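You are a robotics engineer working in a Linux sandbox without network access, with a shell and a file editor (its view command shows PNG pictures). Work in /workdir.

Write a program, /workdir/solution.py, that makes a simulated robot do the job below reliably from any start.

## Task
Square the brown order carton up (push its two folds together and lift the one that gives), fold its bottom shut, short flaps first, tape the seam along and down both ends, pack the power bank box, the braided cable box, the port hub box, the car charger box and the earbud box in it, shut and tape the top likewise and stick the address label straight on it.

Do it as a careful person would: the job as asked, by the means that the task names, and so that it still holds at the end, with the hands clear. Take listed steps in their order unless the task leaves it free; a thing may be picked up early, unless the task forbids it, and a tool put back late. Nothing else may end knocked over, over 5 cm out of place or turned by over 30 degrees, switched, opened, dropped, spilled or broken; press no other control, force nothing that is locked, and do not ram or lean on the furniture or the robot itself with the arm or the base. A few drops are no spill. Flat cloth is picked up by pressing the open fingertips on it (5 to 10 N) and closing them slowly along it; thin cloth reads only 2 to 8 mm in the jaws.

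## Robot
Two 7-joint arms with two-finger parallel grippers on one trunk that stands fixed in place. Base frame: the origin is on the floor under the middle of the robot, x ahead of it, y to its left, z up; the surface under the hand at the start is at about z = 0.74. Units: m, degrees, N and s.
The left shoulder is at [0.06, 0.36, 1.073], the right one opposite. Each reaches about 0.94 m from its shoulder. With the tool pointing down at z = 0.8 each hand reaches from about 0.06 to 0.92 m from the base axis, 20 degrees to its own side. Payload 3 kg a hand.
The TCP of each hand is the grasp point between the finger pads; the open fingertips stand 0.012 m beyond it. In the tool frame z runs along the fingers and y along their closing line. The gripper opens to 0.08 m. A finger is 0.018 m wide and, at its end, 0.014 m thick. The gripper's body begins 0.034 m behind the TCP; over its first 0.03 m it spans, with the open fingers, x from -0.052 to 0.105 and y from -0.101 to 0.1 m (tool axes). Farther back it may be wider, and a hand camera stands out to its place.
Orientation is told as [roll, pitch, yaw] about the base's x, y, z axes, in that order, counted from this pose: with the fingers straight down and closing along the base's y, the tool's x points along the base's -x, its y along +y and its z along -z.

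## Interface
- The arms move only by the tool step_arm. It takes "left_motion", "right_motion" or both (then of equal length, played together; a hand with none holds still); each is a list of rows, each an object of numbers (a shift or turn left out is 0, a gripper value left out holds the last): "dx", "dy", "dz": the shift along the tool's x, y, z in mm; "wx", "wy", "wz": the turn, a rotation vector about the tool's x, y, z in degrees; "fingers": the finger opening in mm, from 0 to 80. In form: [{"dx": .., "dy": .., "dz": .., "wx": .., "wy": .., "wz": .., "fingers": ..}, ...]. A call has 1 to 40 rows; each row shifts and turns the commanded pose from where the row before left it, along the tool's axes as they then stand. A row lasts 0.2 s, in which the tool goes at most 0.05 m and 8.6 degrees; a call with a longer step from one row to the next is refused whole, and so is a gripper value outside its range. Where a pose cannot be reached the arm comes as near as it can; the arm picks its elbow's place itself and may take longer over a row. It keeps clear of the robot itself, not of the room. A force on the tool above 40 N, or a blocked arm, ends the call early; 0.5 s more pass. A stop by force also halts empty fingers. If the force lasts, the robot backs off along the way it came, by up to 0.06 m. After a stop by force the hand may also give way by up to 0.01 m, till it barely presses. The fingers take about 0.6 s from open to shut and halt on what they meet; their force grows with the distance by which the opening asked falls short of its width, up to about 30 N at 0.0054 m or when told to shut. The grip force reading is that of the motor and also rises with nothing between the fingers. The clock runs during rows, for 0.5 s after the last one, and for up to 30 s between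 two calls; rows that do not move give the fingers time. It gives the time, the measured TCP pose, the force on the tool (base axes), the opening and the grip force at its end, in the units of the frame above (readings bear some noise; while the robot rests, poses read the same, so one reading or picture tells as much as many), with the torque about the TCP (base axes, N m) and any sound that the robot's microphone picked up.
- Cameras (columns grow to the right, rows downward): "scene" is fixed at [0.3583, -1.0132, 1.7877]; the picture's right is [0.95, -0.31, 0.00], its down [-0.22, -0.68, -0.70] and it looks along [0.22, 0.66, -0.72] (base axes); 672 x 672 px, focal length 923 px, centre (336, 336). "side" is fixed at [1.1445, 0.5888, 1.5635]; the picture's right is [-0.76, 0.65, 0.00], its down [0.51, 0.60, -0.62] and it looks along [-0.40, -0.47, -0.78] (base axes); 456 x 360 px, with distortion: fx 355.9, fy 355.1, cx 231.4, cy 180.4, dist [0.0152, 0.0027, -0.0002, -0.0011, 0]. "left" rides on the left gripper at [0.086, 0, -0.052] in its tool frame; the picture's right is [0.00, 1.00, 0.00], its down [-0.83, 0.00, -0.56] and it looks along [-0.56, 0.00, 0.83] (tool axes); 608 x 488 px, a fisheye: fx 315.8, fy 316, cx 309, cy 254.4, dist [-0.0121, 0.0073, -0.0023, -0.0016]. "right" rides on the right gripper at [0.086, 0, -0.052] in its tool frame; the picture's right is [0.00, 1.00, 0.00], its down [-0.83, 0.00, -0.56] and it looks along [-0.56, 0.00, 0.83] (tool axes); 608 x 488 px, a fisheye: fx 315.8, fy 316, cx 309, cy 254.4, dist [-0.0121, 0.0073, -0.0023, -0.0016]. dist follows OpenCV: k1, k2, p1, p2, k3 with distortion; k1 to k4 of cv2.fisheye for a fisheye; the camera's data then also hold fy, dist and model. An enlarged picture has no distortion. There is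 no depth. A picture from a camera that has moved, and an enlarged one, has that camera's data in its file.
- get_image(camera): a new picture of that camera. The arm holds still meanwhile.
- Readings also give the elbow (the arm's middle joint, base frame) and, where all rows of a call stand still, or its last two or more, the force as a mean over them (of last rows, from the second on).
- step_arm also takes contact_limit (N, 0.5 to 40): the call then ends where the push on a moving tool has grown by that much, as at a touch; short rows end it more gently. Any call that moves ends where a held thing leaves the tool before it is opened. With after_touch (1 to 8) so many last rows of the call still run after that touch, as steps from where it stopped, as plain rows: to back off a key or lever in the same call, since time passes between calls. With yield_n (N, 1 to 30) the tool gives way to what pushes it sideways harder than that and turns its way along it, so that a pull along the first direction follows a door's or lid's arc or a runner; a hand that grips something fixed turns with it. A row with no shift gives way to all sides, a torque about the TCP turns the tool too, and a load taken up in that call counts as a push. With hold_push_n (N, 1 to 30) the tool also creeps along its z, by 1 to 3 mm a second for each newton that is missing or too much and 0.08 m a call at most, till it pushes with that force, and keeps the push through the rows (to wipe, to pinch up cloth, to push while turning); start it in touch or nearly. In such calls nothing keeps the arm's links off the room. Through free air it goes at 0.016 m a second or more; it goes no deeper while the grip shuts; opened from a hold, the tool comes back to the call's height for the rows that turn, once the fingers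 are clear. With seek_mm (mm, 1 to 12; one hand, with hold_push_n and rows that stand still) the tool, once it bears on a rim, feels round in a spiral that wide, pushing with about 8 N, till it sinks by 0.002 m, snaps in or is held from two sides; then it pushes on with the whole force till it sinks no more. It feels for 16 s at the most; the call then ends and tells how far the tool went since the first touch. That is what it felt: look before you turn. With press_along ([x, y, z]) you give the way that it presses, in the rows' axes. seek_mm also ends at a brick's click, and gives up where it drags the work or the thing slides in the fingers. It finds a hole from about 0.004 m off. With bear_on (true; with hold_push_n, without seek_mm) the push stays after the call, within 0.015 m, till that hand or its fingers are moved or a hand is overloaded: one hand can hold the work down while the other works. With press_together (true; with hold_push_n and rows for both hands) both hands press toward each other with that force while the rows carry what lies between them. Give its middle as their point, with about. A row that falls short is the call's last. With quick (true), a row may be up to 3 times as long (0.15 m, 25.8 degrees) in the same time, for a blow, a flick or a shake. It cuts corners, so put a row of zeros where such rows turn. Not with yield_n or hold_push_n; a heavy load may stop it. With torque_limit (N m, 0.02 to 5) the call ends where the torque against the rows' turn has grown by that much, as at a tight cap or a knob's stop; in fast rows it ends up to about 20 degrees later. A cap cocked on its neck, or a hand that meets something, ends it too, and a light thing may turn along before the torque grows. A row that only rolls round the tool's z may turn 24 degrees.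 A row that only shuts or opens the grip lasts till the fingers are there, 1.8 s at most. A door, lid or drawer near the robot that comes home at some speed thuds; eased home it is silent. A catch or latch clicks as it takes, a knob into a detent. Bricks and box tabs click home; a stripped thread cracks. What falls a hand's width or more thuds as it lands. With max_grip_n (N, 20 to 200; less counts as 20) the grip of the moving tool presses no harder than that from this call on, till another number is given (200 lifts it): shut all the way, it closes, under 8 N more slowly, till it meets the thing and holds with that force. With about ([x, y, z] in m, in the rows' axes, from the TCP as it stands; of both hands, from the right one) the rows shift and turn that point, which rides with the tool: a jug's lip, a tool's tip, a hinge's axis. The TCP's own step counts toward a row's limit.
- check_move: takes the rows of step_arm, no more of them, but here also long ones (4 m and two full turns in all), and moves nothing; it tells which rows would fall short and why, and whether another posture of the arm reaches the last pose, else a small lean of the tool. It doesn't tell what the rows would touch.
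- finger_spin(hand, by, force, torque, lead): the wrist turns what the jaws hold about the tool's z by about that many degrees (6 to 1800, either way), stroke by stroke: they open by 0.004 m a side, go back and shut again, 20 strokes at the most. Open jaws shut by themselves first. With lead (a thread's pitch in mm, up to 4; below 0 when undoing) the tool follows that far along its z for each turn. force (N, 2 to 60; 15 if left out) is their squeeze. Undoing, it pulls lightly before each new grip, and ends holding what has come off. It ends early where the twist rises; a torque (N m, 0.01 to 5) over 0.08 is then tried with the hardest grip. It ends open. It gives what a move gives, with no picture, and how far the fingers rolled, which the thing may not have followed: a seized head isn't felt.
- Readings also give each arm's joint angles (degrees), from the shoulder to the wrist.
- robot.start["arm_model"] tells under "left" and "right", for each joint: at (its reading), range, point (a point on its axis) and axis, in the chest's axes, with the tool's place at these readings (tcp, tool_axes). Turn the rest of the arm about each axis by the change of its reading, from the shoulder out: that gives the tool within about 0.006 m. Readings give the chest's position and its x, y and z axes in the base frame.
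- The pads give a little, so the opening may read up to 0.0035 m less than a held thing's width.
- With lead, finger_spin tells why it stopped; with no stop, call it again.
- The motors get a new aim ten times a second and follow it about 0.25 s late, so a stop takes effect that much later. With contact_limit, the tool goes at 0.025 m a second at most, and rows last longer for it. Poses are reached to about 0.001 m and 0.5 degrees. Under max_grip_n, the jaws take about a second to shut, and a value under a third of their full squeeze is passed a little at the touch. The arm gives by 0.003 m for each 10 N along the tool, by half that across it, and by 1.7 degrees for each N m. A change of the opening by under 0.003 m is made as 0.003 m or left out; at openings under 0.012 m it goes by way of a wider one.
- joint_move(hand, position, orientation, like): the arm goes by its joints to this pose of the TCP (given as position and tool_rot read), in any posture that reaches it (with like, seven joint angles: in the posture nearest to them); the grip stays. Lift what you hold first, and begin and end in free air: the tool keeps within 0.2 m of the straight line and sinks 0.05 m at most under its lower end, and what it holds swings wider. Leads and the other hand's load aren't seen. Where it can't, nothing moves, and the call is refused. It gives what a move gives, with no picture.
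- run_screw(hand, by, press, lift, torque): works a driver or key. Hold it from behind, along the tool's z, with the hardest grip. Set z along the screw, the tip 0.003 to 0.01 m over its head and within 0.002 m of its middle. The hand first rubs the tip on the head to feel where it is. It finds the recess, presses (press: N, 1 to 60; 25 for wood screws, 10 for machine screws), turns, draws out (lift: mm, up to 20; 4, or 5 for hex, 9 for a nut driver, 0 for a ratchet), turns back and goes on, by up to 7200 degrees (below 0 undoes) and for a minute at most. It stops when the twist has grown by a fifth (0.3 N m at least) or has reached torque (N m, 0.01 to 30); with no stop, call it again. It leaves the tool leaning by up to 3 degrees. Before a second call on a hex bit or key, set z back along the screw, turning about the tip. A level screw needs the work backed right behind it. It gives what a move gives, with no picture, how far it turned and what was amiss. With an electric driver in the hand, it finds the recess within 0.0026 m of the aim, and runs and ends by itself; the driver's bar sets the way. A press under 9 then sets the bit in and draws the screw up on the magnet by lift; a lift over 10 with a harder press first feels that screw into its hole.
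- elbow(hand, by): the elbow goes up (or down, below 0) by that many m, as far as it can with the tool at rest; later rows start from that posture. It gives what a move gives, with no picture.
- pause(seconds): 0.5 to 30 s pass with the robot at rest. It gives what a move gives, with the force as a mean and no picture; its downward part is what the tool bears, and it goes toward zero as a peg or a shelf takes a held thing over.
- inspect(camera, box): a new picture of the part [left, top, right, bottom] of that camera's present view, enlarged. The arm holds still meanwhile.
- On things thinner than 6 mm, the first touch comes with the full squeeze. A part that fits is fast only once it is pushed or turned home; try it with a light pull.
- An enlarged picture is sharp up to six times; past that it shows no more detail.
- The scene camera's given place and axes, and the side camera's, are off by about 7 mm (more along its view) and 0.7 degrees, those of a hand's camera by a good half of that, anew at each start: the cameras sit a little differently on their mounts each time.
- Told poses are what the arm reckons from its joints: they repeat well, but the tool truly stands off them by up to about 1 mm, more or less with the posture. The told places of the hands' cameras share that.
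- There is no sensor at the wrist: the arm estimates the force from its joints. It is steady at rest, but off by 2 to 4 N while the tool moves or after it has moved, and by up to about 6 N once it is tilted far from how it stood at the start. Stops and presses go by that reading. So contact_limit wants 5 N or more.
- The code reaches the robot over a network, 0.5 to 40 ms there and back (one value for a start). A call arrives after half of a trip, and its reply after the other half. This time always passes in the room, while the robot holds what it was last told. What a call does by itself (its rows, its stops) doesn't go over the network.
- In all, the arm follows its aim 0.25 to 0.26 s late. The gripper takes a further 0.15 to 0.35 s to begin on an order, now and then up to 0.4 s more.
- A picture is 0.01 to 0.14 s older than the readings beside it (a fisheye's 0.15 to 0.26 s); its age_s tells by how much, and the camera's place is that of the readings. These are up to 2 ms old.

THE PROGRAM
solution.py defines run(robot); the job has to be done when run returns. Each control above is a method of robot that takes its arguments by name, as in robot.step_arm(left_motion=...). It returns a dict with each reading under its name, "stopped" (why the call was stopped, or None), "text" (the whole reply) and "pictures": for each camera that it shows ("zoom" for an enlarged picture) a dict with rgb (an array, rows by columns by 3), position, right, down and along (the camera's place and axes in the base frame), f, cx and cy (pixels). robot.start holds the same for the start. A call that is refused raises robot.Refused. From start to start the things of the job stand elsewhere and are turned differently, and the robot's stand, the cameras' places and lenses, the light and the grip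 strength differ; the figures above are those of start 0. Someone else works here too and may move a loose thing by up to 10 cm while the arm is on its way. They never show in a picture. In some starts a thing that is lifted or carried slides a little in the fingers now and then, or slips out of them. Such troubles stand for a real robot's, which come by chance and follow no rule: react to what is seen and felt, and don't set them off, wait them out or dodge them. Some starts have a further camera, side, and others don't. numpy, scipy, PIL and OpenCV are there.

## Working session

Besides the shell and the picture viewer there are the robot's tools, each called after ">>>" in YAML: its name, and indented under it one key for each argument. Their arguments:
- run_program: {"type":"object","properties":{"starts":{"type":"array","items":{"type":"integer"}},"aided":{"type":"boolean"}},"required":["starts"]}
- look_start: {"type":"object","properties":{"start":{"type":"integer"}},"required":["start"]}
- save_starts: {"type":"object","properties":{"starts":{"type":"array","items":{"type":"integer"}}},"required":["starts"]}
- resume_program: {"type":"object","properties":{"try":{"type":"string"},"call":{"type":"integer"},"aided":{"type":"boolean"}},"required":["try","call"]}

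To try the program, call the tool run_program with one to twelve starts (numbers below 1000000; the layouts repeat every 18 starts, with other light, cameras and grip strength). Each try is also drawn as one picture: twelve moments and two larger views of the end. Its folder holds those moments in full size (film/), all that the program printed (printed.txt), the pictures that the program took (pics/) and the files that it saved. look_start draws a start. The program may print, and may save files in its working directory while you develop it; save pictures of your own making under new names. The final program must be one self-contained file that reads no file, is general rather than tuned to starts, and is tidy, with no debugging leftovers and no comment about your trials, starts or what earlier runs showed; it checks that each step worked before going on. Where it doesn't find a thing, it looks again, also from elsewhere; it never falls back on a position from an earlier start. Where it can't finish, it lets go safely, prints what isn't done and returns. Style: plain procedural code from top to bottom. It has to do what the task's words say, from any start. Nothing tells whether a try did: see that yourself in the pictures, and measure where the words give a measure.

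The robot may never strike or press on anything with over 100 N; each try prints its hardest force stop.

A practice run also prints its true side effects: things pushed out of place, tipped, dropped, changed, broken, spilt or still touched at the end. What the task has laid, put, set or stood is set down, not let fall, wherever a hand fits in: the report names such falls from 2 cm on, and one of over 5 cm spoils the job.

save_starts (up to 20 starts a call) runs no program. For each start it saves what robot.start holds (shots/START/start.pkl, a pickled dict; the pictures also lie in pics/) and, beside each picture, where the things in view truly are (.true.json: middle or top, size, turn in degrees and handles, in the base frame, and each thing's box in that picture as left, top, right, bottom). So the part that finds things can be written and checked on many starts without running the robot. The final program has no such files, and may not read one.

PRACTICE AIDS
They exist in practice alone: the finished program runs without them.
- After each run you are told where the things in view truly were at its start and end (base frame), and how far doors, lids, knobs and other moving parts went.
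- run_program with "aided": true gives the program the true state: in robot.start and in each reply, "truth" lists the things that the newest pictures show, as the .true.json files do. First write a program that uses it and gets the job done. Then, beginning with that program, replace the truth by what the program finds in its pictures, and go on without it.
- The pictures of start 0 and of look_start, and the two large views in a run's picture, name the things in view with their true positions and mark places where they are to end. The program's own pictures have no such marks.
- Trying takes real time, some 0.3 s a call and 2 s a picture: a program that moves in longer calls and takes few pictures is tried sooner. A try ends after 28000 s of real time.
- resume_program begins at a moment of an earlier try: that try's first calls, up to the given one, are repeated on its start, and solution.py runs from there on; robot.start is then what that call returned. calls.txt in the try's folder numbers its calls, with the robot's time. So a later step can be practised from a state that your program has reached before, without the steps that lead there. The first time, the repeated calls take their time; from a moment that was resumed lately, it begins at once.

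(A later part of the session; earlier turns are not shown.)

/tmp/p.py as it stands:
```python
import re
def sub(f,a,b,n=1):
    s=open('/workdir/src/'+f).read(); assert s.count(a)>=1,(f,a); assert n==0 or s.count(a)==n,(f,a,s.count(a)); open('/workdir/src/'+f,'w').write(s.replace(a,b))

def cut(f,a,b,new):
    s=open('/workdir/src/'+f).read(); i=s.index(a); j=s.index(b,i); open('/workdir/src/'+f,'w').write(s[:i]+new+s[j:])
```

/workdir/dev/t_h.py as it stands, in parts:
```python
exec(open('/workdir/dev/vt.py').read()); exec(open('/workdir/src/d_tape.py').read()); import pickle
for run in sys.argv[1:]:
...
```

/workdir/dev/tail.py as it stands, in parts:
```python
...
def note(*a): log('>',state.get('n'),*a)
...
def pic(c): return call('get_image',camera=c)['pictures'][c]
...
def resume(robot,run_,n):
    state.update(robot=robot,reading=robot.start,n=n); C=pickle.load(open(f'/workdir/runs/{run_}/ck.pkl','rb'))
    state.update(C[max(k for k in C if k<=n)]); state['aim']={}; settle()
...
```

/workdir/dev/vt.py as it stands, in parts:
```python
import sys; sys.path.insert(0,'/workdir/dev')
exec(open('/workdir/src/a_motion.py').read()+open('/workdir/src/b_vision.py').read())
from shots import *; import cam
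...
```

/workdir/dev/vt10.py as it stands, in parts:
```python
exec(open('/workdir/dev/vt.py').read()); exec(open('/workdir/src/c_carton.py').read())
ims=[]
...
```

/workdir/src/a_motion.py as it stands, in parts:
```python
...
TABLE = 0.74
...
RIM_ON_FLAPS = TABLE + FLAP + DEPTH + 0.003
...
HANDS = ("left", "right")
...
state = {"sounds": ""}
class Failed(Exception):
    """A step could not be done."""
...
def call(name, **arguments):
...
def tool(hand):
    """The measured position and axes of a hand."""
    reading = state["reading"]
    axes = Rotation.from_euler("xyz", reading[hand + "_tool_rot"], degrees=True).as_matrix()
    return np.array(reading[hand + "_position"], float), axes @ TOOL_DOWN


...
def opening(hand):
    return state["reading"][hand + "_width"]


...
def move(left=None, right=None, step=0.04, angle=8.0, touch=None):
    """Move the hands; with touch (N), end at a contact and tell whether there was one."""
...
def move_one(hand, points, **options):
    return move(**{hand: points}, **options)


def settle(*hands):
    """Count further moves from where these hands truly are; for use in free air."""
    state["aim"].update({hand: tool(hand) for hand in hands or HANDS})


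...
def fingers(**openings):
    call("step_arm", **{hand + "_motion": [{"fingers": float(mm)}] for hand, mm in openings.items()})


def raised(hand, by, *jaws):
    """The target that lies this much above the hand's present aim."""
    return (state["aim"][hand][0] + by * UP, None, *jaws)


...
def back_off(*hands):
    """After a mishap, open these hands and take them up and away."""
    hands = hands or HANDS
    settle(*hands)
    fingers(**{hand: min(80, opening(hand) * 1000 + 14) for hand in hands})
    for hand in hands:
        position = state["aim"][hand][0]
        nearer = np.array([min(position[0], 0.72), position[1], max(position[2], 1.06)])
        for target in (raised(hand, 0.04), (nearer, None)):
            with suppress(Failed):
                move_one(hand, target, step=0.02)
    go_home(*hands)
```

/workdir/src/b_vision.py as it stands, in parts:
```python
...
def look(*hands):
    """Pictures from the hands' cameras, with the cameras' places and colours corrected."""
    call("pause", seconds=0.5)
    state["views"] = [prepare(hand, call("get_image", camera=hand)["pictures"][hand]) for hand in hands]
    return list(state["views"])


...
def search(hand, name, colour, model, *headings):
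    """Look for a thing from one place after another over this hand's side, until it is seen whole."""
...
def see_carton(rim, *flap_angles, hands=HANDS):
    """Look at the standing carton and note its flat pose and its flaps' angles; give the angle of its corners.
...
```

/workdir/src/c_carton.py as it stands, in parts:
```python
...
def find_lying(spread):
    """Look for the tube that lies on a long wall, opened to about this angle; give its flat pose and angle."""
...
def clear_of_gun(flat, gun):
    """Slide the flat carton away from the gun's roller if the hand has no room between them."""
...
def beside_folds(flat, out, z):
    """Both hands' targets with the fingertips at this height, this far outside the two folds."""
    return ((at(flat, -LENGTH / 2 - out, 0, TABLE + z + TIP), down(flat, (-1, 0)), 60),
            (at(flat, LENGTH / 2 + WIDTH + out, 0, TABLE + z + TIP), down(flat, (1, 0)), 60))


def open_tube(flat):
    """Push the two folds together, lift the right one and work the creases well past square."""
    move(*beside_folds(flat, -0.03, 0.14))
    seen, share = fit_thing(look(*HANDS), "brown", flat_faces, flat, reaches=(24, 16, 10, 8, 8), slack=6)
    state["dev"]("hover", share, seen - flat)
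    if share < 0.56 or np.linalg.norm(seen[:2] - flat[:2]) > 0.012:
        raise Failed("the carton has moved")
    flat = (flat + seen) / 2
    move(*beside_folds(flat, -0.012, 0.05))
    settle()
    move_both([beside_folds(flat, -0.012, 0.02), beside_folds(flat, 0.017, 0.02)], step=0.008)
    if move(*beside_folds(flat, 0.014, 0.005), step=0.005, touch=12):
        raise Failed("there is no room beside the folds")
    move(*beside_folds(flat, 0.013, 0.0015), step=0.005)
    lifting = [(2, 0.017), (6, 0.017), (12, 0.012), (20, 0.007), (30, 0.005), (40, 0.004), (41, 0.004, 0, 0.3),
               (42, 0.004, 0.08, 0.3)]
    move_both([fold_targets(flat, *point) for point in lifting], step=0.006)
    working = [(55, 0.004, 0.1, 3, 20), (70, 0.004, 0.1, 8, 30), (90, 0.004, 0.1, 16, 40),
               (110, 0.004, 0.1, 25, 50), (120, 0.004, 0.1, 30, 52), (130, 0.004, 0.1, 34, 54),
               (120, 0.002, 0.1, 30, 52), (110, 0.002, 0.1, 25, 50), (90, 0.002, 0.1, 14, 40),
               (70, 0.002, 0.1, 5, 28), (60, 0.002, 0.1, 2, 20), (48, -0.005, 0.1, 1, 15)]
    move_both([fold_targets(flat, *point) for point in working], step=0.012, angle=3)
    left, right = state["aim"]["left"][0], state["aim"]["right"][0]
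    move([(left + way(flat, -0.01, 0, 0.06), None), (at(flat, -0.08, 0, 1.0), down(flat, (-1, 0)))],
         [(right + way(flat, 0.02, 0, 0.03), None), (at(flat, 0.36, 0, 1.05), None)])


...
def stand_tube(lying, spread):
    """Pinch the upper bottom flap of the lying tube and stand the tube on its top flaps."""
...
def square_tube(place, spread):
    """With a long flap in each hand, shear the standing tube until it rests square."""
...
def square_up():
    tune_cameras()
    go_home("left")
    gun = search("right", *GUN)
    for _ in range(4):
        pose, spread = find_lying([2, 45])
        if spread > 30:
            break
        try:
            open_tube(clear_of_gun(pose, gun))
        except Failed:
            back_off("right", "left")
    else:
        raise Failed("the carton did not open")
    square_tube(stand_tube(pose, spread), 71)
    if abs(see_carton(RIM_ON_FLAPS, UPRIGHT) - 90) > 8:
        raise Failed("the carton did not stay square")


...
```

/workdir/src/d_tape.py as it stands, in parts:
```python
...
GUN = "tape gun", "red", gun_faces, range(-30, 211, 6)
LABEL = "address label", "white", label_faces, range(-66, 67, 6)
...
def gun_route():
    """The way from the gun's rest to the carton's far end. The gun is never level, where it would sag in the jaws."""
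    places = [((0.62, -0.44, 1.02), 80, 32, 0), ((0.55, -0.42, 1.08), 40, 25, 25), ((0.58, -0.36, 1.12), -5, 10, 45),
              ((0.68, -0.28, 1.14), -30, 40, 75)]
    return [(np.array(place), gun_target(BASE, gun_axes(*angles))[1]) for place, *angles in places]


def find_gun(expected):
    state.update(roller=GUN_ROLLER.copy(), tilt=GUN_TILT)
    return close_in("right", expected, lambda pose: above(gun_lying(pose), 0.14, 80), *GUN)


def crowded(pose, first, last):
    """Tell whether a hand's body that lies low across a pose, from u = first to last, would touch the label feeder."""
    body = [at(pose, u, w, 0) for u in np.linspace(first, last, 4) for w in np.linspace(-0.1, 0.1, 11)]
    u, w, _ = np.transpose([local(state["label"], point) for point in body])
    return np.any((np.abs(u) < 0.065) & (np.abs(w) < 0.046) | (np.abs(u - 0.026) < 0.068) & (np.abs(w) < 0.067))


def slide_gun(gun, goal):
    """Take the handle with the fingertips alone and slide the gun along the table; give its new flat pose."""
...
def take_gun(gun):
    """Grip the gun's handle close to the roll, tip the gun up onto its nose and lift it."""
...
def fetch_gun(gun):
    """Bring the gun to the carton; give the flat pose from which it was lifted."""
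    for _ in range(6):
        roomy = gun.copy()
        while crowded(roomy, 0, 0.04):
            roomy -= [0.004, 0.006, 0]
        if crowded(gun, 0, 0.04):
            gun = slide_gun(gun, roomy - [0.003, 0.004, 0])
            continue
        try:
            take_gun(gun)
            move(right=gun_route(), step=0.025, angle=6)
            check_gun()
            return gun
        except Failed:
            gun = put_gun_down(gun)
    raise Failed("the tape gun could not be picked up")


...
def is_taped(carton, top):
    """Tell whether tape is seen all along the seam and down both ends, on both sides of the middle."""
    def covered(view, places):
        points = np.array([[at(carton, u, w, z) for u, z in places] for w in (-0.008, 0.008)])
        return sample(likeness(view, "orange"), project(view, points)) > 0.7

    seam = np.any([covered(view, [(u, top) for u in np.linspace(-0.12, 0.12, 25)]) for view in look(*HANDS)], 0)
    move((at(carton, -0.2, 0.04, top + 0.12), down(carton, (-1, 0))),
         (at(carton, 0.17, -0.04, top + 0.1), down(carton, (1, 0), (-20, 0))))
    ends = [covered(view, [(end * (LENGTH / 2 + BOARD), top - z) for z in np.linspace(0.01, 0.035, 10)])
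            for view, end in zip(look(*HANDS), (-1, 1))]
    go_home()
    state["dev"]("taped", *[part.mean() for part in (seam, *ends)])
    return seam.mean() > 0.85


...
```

View /workdir/v/a.png

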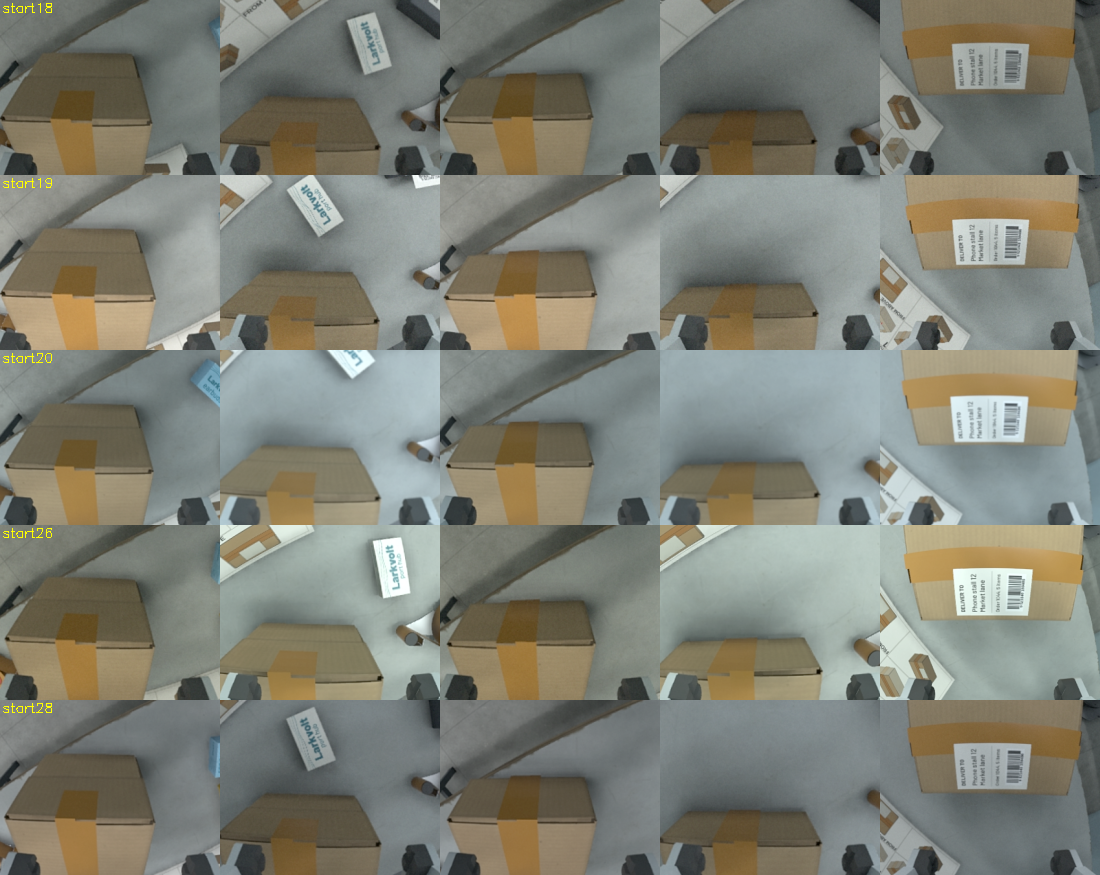

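```bash
cd /workdir; cat > /tmp/e.py <<'EOF'
exec(open('/tmp/p.py').read())
f='a_motion.py'
sub(f,'''    """After a mishap, open these hands and take them up and away."""
    hands = hands or HANDS
    settle(*hands)
''','''    """After a mishap, set down what these hands hold, open them and take them up and away."""
    hands = hands or HANDS
    settle(*hands)
    for hand in hands:
        if 0.002 < opening(hand) < 0.07 and state["reading"][hand + "_gripper_force"] > 15:
            with suppress(Failed):
                move_one(hand, raised(hand, TABLE + 0.017 - tool(hand)[0][2]), step=0.005, touch=8)
''')
f='c_carton.py'
sub(f,'beside_folds(flat, 0.017, 0.02)]','beside_folds(flat, 0.021, 0.02)]')
cut(f,'''    for _ in range(4):
        pose, spread = find_lying([2, 45])''','''    if abs(see_carton(RIM_ON_FLAPS''','''    for _ in range(6):
        pose, spread = find_lying([2, 45])
        try:
            if spread > 30:
                place = stand_tube(pose, spread)
                break
            open_tube(clear_of_gun(pose, gun))
        except Failed:
            back_off("right", "left")
    else:
        raise Failed("the carton could not be opened and stood up")
    square_tube(place, 71)
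''')
sub('d_tape.py','    return seam.mean() > 0.85','    return seam.mean() > 0.85 and np.mean(ends, (1, 2)).min() > 0.7')
EOF
python3 /tmp/e.py; grep -E '^> [0-9]+ (gun|label)' runs/092_start3/log.txt | sed -n 1,6p | cut -c1-90; cat > dev/e1.py <<'EOF'
def main(robot):
    resume(robot,'092_start3',N)
    state['label']=search('right',*LABEL)
    gun=find_gun(search('right',*GUN))
    for k in (0,1,2,3):
        while crowded(gun,0,.04): gun=slide_gun(gun,gun-[.01,.015,0])
        take_gun(gun)
        if k: move(right=gun_route()[:k],step=.025,angle=6)
        fingers(right=60); call('pause',seconds=1.5); look('left','right'); pic('scene')
        t=state['Tn'].get('red tape gun'); note('DROP',k,t and (t['centre'],t['yaw'],t['tilt']))
        back_off('right'); gun=find_gun(search('right',*GUN))
        gun=slide_gun(gun,np.array([.65,-.465,90]))
N=120
EOF
```

```text
> 29 gun [ 0.648 -0.467 89.274] err [-4.2 -0.5 -0.7] [0.94, 0.46, 0.51, 0.66]
> 32 gun [ 0.65  -0.466 89.552] err [-2.6  0.3 -0.4] [0.91, 0.53, 0.48, 0.48]
> 117 label [  0.781  -0.436 -15.072] err [-3.  -2.4 -0.1] [1.0, 0.38, 0.31, 0.47]
> 120 gun [ 0.648 -0.467 89.312] err [-4.3 -0.4 -0.7] [0.96, 0.47, 0.5, 0.67]
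> 123 gun [ 0.65  -0.466 89.511] err [-2.4  0.5 -0.5] [0.94, 0.55, 0.47, 0.48]
> 126 gun [ 0.649 -0.467 89.466] err [-3.1 -0.3 -0.5] [0.9, 0.56, 0.53, 0.49]
```

```bash
cd /workdir && ls && wc -l src/*.py && cat dev/mk.sh dev/e1.py && grep -n 'state\["fits"\]\|state\["dev"\]\|"dev"\|"fits"' src/*.py
```

```text
dev
old
pics
runs
shots
solution.py
src
start0
v
  247 src/a_motion.py
  311 src/b_vision.py
  309 src/c_carton.py
  288 src/d_tape.py
  307 src/e_pack.py
   82 src/f_label.py
   21 src/g_run.py
 1565 total
cd /workdir; cat src/*.py dev/tail.py dev/e1.py > solution.py; python3 -m pyflakes solution.py 2>/dev/null | grep -v 'imported but\|redefinition'; python3 -c "import ast;ast.parse(open('solution.py').read())"
def main(robot):
    resume(robot,'092_start3',N)
    state['label']=search('right',*LABEL)
    gun=find_gun(search('right',*GUN))
    for k in (0,1,2,3):
        while crowded(gun,0,.04): gun=slide_gun(gun,gun-[.01,.015,0])
        take_gun(gun)
        if k: move(right=gun_route()[:k],step=.025,angle=6)
        fingers(right=60); call('pause',seconds=1.5); look('left','right'); pic('scene')
        t=state['Tn'].get('red tape gun'); note('DROP',k,t and (t['centre'],t['yaw'],t['tilt']))
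        back_off('right'); gun=find_gun(search('right',*GUN))
        gun=slide_gun(gun,np.array([.65,-.465,90]))
N=120
src/b_vision.py:174:    state["fits"] = fits
src/b_vision.py:243:    state["fits"] = values
src/b_vision.py:298:        state["fits"] = fits
src/c_carton.py:14:        state["fits"] = fits
src/c_carton.py:85:    state["dev"]("hover", share, seen - flat)
src/d_tape.py:86:    state["fits"] = fits
src/d_tape.py:105:    state["dev"]("slid", shift, sag)
src/d_tape.py:265:    state["dev"]("taped", *[part.mean() for part in (seam, *ends)])
src/e_pack.py:201:        state["dev"]("gap", tool(hand)[0][2] - z)
```

```bash
cd /workdir && cat src/a_motion.py src/b_vision.py
```

```text
"""Make up the order carton, pack it, tape it and label it."""
from contextlib import suppress

import cv2
import numpy as np
from scipy.optimize import least_squares
from scipy.spatial.transform import Rotation

# Lengths are in metres and angles in degrees. A flat pose is (x, y, heading). It spans a frame
# with u along the heading, w to the left of u and z up from the floor.
TABLE = 0.74
LENGTH, WIDTH, DEPTH, FLAP, BOARD = 0.26, 0.18, 0.10, 0.088, 0.0037
RIM_ON_FLAPS = TABLE + FLAP + DEPTH + 0.003
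RIM_ON_BOTTOM = TABLE + DEPTH + 0.004
FEEDER_TOP = TABLE + 0.075
WORK = np.array([0.672, -0.045, -30.0])  # both arms reach all round a carton that stands like this
PACK = np.array([0.64, 0.025, 0.0])  # standing like this it leaves room to pick the boxes up
BASE = np.zeros(3)
HANDS = ("left", "right")
UP = np.array([0.0, 0.0, 1.0])
TOOL_DOWN = np.diag([-1.0, 1.0, -1.0])
POSTURE = [0, 0, 0, 106, 15, 73, -74]  # of either arm at its place of rest
TIP = 0.012  # the fingertips stand this far beyond the TCP

state = {"sounds": ""}


class Failed(Exception):
    """A step could not be done."""


# ---------------------------------------------------------------- geometry

def unit(v):
    v = np.asarray(v, float)
    return v / np.linalg.norm(v)


def cos(angle):
    return np.cos(np.radians(angle))


def sin(angle):
    return np.sin(np.radians(angle))


def wrap(angle, period=360.0):
    return (angle + period / 2) % period - period / 2


def turn(axis, angle):
    return Rotation.from_rotvec(unit(axis) * np.radians(angle)).as_matrix()


def way(pose, u, w, z=0.0):
    """A direction of the pose's frame in base axes."""
    c, s = cos(pose[2]), sin(pose[2])
    return np.array([u * c - w * s, u * s + w * c, z])


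def at(pose, u, w, z):
    """A point of the pose's frame in the base frame."""
    return np.array([pose[0], pose[1], 0.0]) + way(pose, u, w, z)


def local(pose, point):
    """A point of the base frame in the pose's frame."""
    return way((0, 0, -pose[2]), point[0] - pose[0], point[1] - pose[1], point[2])


def shifted(pose, u, w, angle=0.0):
    return np.array([*at(pose, u, w, 0)[:2], pose[2] + angle])


def down(pose, camera, lean=(0, 0)):
    """Tool axes: fingers down, the camera toward (u, w), the wrist leaning toward (u, w)."""
    x = unit(way(pose, *camera))
    axes = np.column_stack([x, np.cross(-UP, x), -UP])
    angle = np.hypot(*lean)
    return turn(np.cross(UP, way(pose, *lean)), angle) @ axes if angle else axes


# ---------------------------------------------------------------- the arms

def call(name, **arguments):
    try:
        reply = getattr(state["robot"], name)(**arguments)
    except state["robot"].Refused as refusal:
        raise Failed("the robot refused a call (%s)" % refusal)
    if "left_position" in reply:
        state["reading"] = reply
        state["sounds"] += "".join(line for line in reply["text"].splitlines() if line.startswith("heard"))
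    return reply


def heard():
    """The sounds that have come since the last time of asking."""
    sounds, state["sounds"] = state["sounds"], ""
    return sounds


def tool(hand):
    """The measured position and axes of a hand."""
    reading = state["reading"]
    axes = Rotation.from_euler("xyz", reading[hand + "_tool_rot"], degrees=True).as_matrix()
    return np.array(reading[hand + "_position"], float), axes @ TOOL_DOWN


def force(hand):
    return np.array(state["reading"][hand + "_ft_force"], float)


def opening(hand):
    return state["reading"][hand + "_width"]


def in_reach(hand, position, axes):
    wrist = position - 0.21 * axes[:, 2] - [0.06, 0.36 if hand == "left" else -0.36, 1.073]
    along = wrist @ axes[:, 2]
    return np.hypot(along, np.linalg.norm(wrist - along * axes[:, 2]) - 0.088) < 0.705


def plan(targets, step, angle):
    """Rows that lead the hands together through lists of (position, axes[, fingers])."""
    now = {hand: state["aim"][hand] for hand in targets}
    rows = {hand: [] for hand in targets}
    for points in zip(*targets.values()):
        legs, count = {}, 1
        for hand, point in zip(targets, points):
            position, axes = now[hand]
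            shift = np.zeros(3) if point[0] is None else point[0] - position
            spin = np.zeros(3) if point[1] is None else Rotation.from_matrix(axes.T @ point[1]).as_rotvec()
            legs[hand] = shift, spin, point[2] if len(point) > 2 else None
            count = max(count, np.linalg.norm(shift) / step, np.degrees(np.linalg.norm(spin)) / angle)
        count = int(np.ceil(count - 1e-6))
        for hand, (shift, spin, fingers) in legs.items():
            position, axes = now[hand]
            for _ in range(count):
                values = [*(axes.T @ shift * 1000 / count), *(np.degrees(spin) / count)]
                row = dict(zip(("dx", "dy", "dz", "wx", "wy", "wz"), map(float, values)))
                if fingers is not None:
                    row["fingers"] = float(fingers)
                rows[hand].append(row)
                axes = axes @ Rotation.from_rotvec(spin / count).as_matrix()
            now[hand] = position + shift, axes
    return rows, now


def move(left=None, right=None, step=0.04, angle=8.0, touch=None):
    """Move the hands; with touch (N), end at a contact and tell whether there was one."""
    targets = {hand: points if isinstance(points, list) else [points]
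               for hand, points in zip(HANDS, (left, right)) if points is not None}
    rows, end = plan(targets, step, angle)
    options = {"contact_limit": touch} if touch else {}
    for first in range(0, len(next(iter(rows.values()))), 40):
        reply = call("step_arm", **{hand + "_motion": rows[hand][first:first + 40] for hand in rows}, **options)
        short = "out of reach" in reply["text"] or "would meet" in reply["text"]
        if reply["stopped"] or short:
            state["aim"].update({hand: tool(hand) for hand in rows})
            if touch and not short and "left the tool" not in reply["stopped"]:
                return True
            raise Failed("a move fell short (%s)" % (reply["stopped"] or "out of reach"))
    state["aim"].update(end)
    return False


def move_both(pairs, **options):
    """Move both hands through a list of (left target, right target)."""
    return move([pair[0] for pair in pairs], [pair[1] for pair in pairs], **options)


def move_one(hand, points, **options):
    return move(**{hand: points}, **options)


def settle(*hands):
    """Count further moves from where these hands truly are; for use in free air."""
    state["aim"].update({hand: tool(hand) for hand in hands or HANDS})


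def press(hand, direction, newtons, limit):
    """From free air, creep along direction until the hand pushes this hard; tell how far off the touch was."""
    settle(hand)
    free, gone, pushing = force(hand), 0.0, 0.0
    while pushing < newtons:
        if gone > limit:
            raise Failed("the %s hand met nothing where it should press" % hand)
        step = np.clip((newtons - pushing) / 2500, 0.002 if pushing < 1.5 else 0.001, 0.003)
        move_one(hand, (state["aim"][hand][0] + step * direction, None))
        gone, pushing = gone + step, (free - force(hand)) @ direction
    return gone - pushing / 1800


def fingers(**openings):
    call("step_arm", **{hand + "_motion": [{"fingers": float(mm)}] for hand, mm in openings.items()})


def raised(hand, by, *jaws):
    """The target that lies this much above the hand's present aim."""
    return (state["aim"][hand][0] + by * UP, None, *jaws)


def above(target, by, *jaws):
    return (target[0] + by * UP, target[1], *(jaws or target[2:]))


def side_of(hand):
    return 1 if hand == "left" else -1


def home(hand):
    """A hand's place of rest: its camera overlooks the work, and its wrist can turn far either way."""
    side = side_of(hand)
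    return np.array([0.62, 0.28 * side, 1.16]), down(BASE, (-0.3, side), (0, 15 * side)), 80


def go_home(*hands):
    """Bring these hands to rest, and undo any twist that their arms have gathered."""
    hands = hands or HANDS
    try:
        move(**{hand: home(hand) for hand in hands})
        astray = [hand for hand in hands if np.abs(state["reading"][hand + "_joint angles"][:4:2]).max() > 25]
    except Failed:
        astray = hands
    for hand in astray:
        position, axes, _ = home(hand)
        orientation = Rotation.from_matrix(axes @ TOOL_DOWN).as_euler("xyz", degrees=True)
        call("joint_move", hand=hand, position=position.tolist(), orientation=orientation.tolist(), like=POSTURE)
        settle(hand)


def back_off(*hands):
    """After a mishap, set down what these hands hold, open them and take them up and away."""
    hands = hands or HANDS
    settle(*hands)
    for hand in hands:
        if 0.002 < opening(hand) < 0.07 and state["reading"][hand + "_gripper_force"] > 15:
            with suppress(Failed):
                move_one(hand, raised(hand, TABLE + 0.017 - tool(hand)[0][2]), step=0.005, touch=8)
    fingers(**{hand: min(80, opening(hand) * 1000 + 14) for hand in hands})
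    for hand in hands:
        position = state["aim"][hand][0]
        nearer = np.array([min(position[0], 0.72), position[1], max(position[2], 1.06)])
        for target in (raised(hand, 0.04), (nearer, None)):
            with suppress(Failed):
                move_one(hand, target, step=0.02)
    go_home(*hands)


# ---------------------------------------------------------------- seeing

# Hues as the logarithms of red and of blue over green, counted from the table's grey.
HUES = {"brown": (0.22, -0.29), "yellow": (0.22, -0.86), "green": (-0.15, -0.82), "red": (0.75, -0.13),
        "blue": (-0.36, 0.17), "orange": (0.42, -0.65)}
OUTLOOKS = (0.72, 0.36, 1.08), (0.66, 0.56, 1.06), (0.78, 0.24, 1.1), (0.6, 0.24, 1.12)


def look(*hands):
    """Pictures from the hands' cameras, with the cameras' places and colours corrected."""
    call("pause", seconds=0.5)
    state["views"] = [prepare(hand, call("get_image", camera=hand)["pictures"][hand]) for hand in hands]
    return list(state["views"])


def prepare(hand, picture):
    light = np.log(cv2.GaussianBlur(picture["rgb"].astype(np.float32), (0, 0), 0.8) + 6) - state["grey"][hand]
    axes = np.column_stack([picture["right"], picture["down"], picture["along"]])
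    return remounted(dict(picture, hand=hand, light=np.float32(light), axes=axes), state["mount"][hand])


def remounted(view, mount):
    """The view of a camera that sits off by this shift and turn, in its own axes."""
    return dict(view, position=view["position"] + view["axes"] @ mount[:3],
                axes=view["axes"] @ Rotation.from_rotvec(mount[3:]).as_matrix())


def project(view, points):
    """Where points of the base frame lie in a fisheye picture."""
    seen = (points - view["position"]) @ view["axes"]
    aside = np.linalg.norm(seen[..., :2], axis=-1) + 1e-9
    angle = np.minimum(np.arctan2(aside, seen[..., 2]), 1.3)
    bent = angle * np.polyval([*view["dist"][::-1], 1], angle ** 2)
    return seen[..., :2] * (bent / aside)[..., None] * [view["f"], view["fy"]] + [view["cx"] - 0.5, view["cy"] - 0.5]


def in_view(view, pixels):
    """Which pixels show the room rather than the lens's rim or the hand's own body."""
    height, width = view["rgb"].shape[:2]
    x, y = pixels[..., 0], pixels[..., 1]
    inside = (x > 3) & (x < width - 4) & (y > 3) & (y < height - 70)
    return inside & (np.hypot(x - view["cx"], y - view["cy"]) < 0.52 * width)


def sample(image, pixels):
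    pixels = pixels.astype(np.float32)
    return cv2.remap(image, pixels[..., 0], pixels[..., 1], cv2.INTER_LINEAR, borderMode=cv2.BORDER_REPLICATE)


def likeness(view, colour):
    """For each pixel, how much it has this colour: about 1 on such a thing and 0 on the table."""
    light = view["light"]
    hue = light[..., ::2] - light[..., 1:2]
    if colour == "white":
        return np.clip(light.min(-1), -0.4, 1) / 0.5
    if colour == "pale":  # white in the shade of the carton
        return np.clip(1 - np.linalg.norm(hue, axis=-1) / 0.36, 0, 1)
    axis = np.float32(HUES[colour]) / np.dot(HUES[colour], HUES[colour])
    return np.clip(np.minimum(hue @ axis, 1) - np.abs(hue @ (axis[::-1] * np.float32([1, -1]))), 0, 1)


def outline(faces, count):
    """So many points along each edge of each face."""
    parts = (np.arange(count)[:, None] + 0.5) / count
    return [(face[:, None] + parts * (np.roll(face, -1, 0) - face)[:, None]) for face in faces]


def silhouette(view, faces):
    """A picture that is 1 where a model lies and 0 elsewhere."""
    mask = np.zeros(view["rgb"].shape[:2], np.float32)
    for face, rim in zip(faces, outline(faces, 8)):
        ring = project(view, np.concatenate([face[:, None], rim], 1)).reshape(-1, 2)
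        cv2.fillPoly(mask, [np.int32(ring * 16)], 1.0, shift=4)
    return mask


def coverage(views, colour, faces):
    """How many more pixels of this colour than of others a model covers."""
    return sum(np.sum(silhouette(view, faces) * (2 * likeness(view, colour) - 1)) for view in views)


def find_edges(view, score, faces, count, reach):
    """Search across a model's silhouette for the picture's edges.

    Gives the silhouette's points (as indices), their outward normals, the edges' pixels and which edges were found.
    """
    rims = [project(view, rim) for rim in outline(faces, count)]
    pixels = np.concatenate(rims).reshape(-1, 2)
    normals = np.gradient(np.concatenate(rims), axis=1).reshape(-1, 2)[:, ::-1] * [1, -1]
    normals /= np.linalg.norm(normals, axis=1, keepdims=True) + 1e-9
    sides = sample(silhouette(view, faces), pixels[:, None] + np.array([[-2.5], [2.5]]) * normals[:, None])
    normals *= np.sign(sides[:, :1] - sides[:, 1:])
    chosen = np.flatnonzero((np.abs(sides[:, 0] - sides[:, 1]) > 0.9) & in_view(view, pixels))
    pixels, normals = pixels[chosen], normals[chosen]
    if not len(chosen):
        return chosen, normals, pixels, np.zeros(0, bool)
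    offsets = np.arange(-reach - 2, reach + 2.1, 0.5)
    profile = sample(score, pixels[:, None] + offsets[:, None] * normals[:, None])
    drop, offsets = profile[:, :-8] - profile[:, 8:], offsets[4:-4]
    best = np.argmax(drop * (1 - 0.4 * np.abs(offsets) / reach), 1)
    weight = np.maximum(drop, 0) ** 2 * (np.abs(offsets - offsets[best][:, None]) < 2.6) + 1e-9
    edges = pixels + normals * (weight @ offsets / weight.sum(1))[:, None]
    return chosen, normals, edges, drop[np.arange(len(best)), best] > 0.25


def fit(scene, guess, spread, count=12, reaches=(24, 16, 10, 6, 4, 4), slack=1.8):
    """Adjust a scene's values until its silhouettes lie on the edges of coloured things.

    scene gives a list of (view, colour, faces) for values, and spread tells how far each may be off its guess.
    Gives the values and the share of the silhouettes that fits within slack pixels.
    """
    guess, spread = np.array(guess, float), np.array(spread, float)
    scores, values = [likeness(view, colour) for view, colour, _ in scene(guess)], guess
    for reach in reaches:
        marks = [find_edges(view, score, faces, count, reach) for (view, _, faces), score in zip(scene(values), scores)]

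        def misfit(change):
            gaps = [change]
            for (view, _, faces), (chosen, normals, edges, found) in zip(scene(guess + change * spread), marks):
                points = np.concatenate(outline(faces, count)).reshape(-1, 3)[chosen]
                gaps.append(((project(view, points) - edges) * normals).sum(1)[found])
            return np.concatenate(gaps)

        result = least_squares(misfit, (values - guess) / spread, loss="cauchy", f_scale=reach / 5, max_nfev=8)
        values = guess + result.x * spread
    fitting = np.sum(np.abs(result.fun[len(values):]) < slack)
    return values, fitting / max(sum(len(mark[0]) for mark in marks), 2 * count)


def fit_thing(views, colour, model, guess, spread=(0.02, 0.02, 10), **options):
    return fit(lambda values: [(view, colour, model(values)) for view in views], guess, spread, **options)


def table_grid(z, cell):
    x, y = np.meshgrid(np.arange(0.44, 1.08, cell), np.arange(-0.68, 0.68, cell))
    return np.stack([x, y, np.full_like(x, z)], -1)


def spot(views, colour, model, headings, cell=0.004):
    """The flat poses at which a model, seen from above, best matches the table's map of a colour."""
    grid = table_grid(max(face[:, 2].max() for face in model(BASE)), cell)
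    pixels = [project(view, grid) for view in views]
    seen = [in_view(view, p) for view, p in zip(views, pixels)]
    chart = sum(sample(likeness(view, colour), p) * s for view, p, s in zip(views, pixels, seen))
    chart = np.float32(chart / np.maximum(sum(seen), 1))
    half = int(max(np.hypot(*face[:, :2].T).max() for face in model(BASE)) / cell) + 5
    matches = []
    for heading in headings:
        shape = np.zeros((2 * half + 1,) * 2, np.float32)
        for face in model((0, 0, heading)):
            cv2.fillPoly(shape, [np.int32((face[:, :2] / cell + half) * 16)], 1.0, shift=4)
        ring = cv2.dilate(shape, np.ones((7, 7))) - shape
        matches.append(cv2.filter2D(chart, -1, shape / shape.sum() - ring / ring.sum()))
    best, poses = np.max(matches, 0), []
    for _ in range(4):
        row, column = np.unravel_index(best.argmax(), best.shape)
        if best[row, column] > 0.25:
            poses.append(np.array([*grid[row, column, :2], headings[np.argmax([m[row, column] for m in matches])]]))
        best[np.linalg.norm(grid - grid[row, column], axis=-1) < 0.05] = 0
    return poses


def in_sight(views, faces):
    """The share of a model's corners that the pictures take in."""
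    return np.mean([in_view(view, project(view, np.concatenate(faces))) for view in views])


def locate(views, colour, model, headings=range(-90, 90, 6)):
    """The flat pose of the thing that best fits a model, or None."""
    fits = [fit_thing(views, colour, model, pose, count=8, reaches=(14, 8, 5, 3))
            for pose in spot(views, colour, model, headings)]
    state["fits"] = fits
    fits = [(pose, share) for pose, share in fits if share > (0.86 if colour == "white" else 0.62)]
    if colour == "white" and model is not label_faces:  # the label on its feeder looks much like the white box
        fits = [(pose, share) for pose, share in fits if np.linalg.norm(pose[:2] - state["label"][:2]) > 0.06]
    return max(fits, key=lambda result: result[1] * (1 + in_sight(views, model(result[0]))), default=[None])[0]


def outlook(hand, x, y, z):
    """The target from which a hand looks down on its own side of the table."""
    return np.array([x, y * side_of(hand), z]), down(BASE, (0, side_of(hand)), (-15, 0)), 80


def search(hand, name, colour, model, *headings):
    """Look for a thing from one place after another over this hand's side, until it is seen whole."""
    glimpsed = None
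    for place in OUTLOOKS:
        move_one(hand, outlook(hand, *place))
        views = look(hand)
        pose = locate(views, colour, model, *headings)
        if pose is not None and in_sight(views, model(pose)) > 0.9:
            return pose
        glimpsed = glimpsed if pose is None else pose
    if glimpsed is None:
        raise Failed("the %s was not found" % name)
    return glimpsed


def close_in(hand, pose, hover, name, *thing):
    """Hover over a thing and look again, until it lies where the hand expects it; give its flat pose."""
    for _ in range(4):
        move_one(hand, hover(pose))
        seen = locate(look(hand), *thing)
        if seen is not None and np.linalg.norm(seen[:2] - pose[:2]) < 0.015:
            return seen
        pose = search(hand, name, *thing) if seen is None else seen
    raise Failed("the %s did not stay in its place" % name)


def prism(pose, corners, low, high):
    """The faces of an upright prism over corners (u, w) of a pose."""
    foot = np.array([at(pose, u, w, low) for u, w in corners])
    top = foot + (high - low) * UP
    return [top] + [np.array([foot[k - 1], foot[k], top[k], top[k - 1]]) for k in range(len(corners)) if high > low]


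def oblong(length, width, shift=0.0):
    return np.array([[1, 1], [-1, 1], [-1, -1], [1, -1]]) * [length / 2, width / 2] + [shift, 0]


def measure_grey(view):
    """The light that the bare table sends: the commonest hue on it that is not the carton's brown."""
    pixels = project(view, table_grid(TABLE, 0.01)[8:-8, 12:-8])
    light = sample(view["light"], pixels)[in_view(view, pixels)]
    warmth = light[:, 0] - light[:, 2]
    grey = np.percentile(warmth, 20)
    for _ in range(3):
        table = np.abs(warmth - grey) < 0.12
        grey = np.median(warmth[table])
    return np.median(light[table], 0)


def measure_mounts(views, flat):
    """Find how the cameras sit on the hands, from how they see the flat carton from several sides."""
    def scene(values):
        carton, mounts = lying_faces(values[:4]), {"left": values[4:10], "right": values[10:]}
        return [(remounted(view, mounts[view["hand"]]), "brown", carton) for view in views]

    spread = [0.02, 0.02, 10, 0.5] + [0.004, 0.004, 0.008, 0.008, 0.008, 0.008] * 2
    values, share = fit(scene, [*flat, 2.0] + [0] * 12, spread, count=12)
    state["fits"] = values
    return {"left": values[4:10], "right": values[10:]}, share


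def lying_faces(values):
    """The tube that lies on a long wall at a flat pose, opened to an angle: the two sides of each wall."""
    long, short = np.array([LENGTH / 2, 0]), WIDTH * np.array([cos(values[3]), sin(values[3])])
    ring, faces = np.array([-long, long, long + short, short - long]) + [0, TABLE + BOARD], []
    for first, second, half in zip(ring, np.roll(ring, -1, 0), (0.1415, 0.139) * 2):
        along = unit(second - first)
        for out in (0, BOARD):
            ends = np.array([first + 0.0013 * along, second - 0.0013 * along]) + out * np.array([along[1], -along[0]])
            faces.append(np.array([at(values, ends[k, 0], side * half, ends[k, 1])
                                   for k, side in ((0, 1), (1, 1), (1, -1), (0, -1))]))
    return faces


def flat_faces(flat):
    return lying_faces([*flat, 2.0])


def standing_faces(values, rim):
    """The carton at a flat pose, with the angle of its corners and those of its far, left, near and right flaps."""
    half, side = LENGTH / 2 + 0.002, (WIDTH / 2 + 0.002) * np.array([cos(values[3]), sin(values[3])])
    corners = [(half, 0) - side, (half, 0) + side, (-half, 0) + side, (-half, 0) - side]
    faces = prism(values, corners, TABLE, rim)
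    for k, angle in enumerate(values[4:]):
        first, second = faces[0][k], faces[0][(k + 1) % 4]
        along = unit(second - first)
        flap = FLAP * (cos(angle) * UP + sin(angle) * np.cross(UP, along))
        first, second = first + 0.004 * along, second - 0.004 * along
        faces.append(np.array([first, second, second + flap, first + flap]))
    return faces


def gun_faces(gun):
    """The gun's red parts: its handle and the hub of its roll."""
    hub = [(0.0784 + 0.0375 * cos(angle), 0.0257 + 0.0375 * sin(angle)) for angle in range(0, 360, 30)]
    handle = prism(gun, oblong(0.1285, 0.021, -0.044), TABLE + 0.014, TABLE + 0.044)
    return handle + prism(gun, hub, TABLE + 0.0547, TABLE + 0.0547)


def label_faces(label, level=FEEDER_TOP):
    return prism(label, oblong(0.114, 0.076), level, level)


def see_carton(rim, *flap_angles, hands=HANDS):
    """Look at the standing carton and note its flat pose and its flaps' angles; give the angle of its corners.

    Each of flap_angles is a guess at how the far, left, near and right flaps may stand.
    """
    def best(views, shifts):
        guesses = [[*shifted(state["carton"], *shift), 90, *flaps] for shift in shifts for flaps in flap_angles]
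        spread = [0.02, 0.02, 8, 3, 10, 10, 10, 10]
        fits = [fit_thing(views, "brown", lambda values: standing_faces(values, rim), guess, spread) for guess in guesses]
        state["fits"] = fits
        return max(fits, key=lambda result: coverage(views, "brown", standing_faces(result[0], rim)))

    go_home(*hands)
    views = look(*hands)
    values, share = best(views, [(0, 0)])
    if share < 0.6:
        move(**{hand: (state["aim"][hand][0] + [0.05, 0.04 * side_of(hand), 0.02], None) for hand in hands})
        views += look(*hands)
        values, share = best(views, [(u, w) for u in (-0.07, 0, 0.07) for w in (-0.07, 0, 0.07)])
    if share < 0.45:
        raise Failed("the carton does not stand as it should")
    state.update(carton=values[:3], flaps=values[4:])
    return values[3]
```

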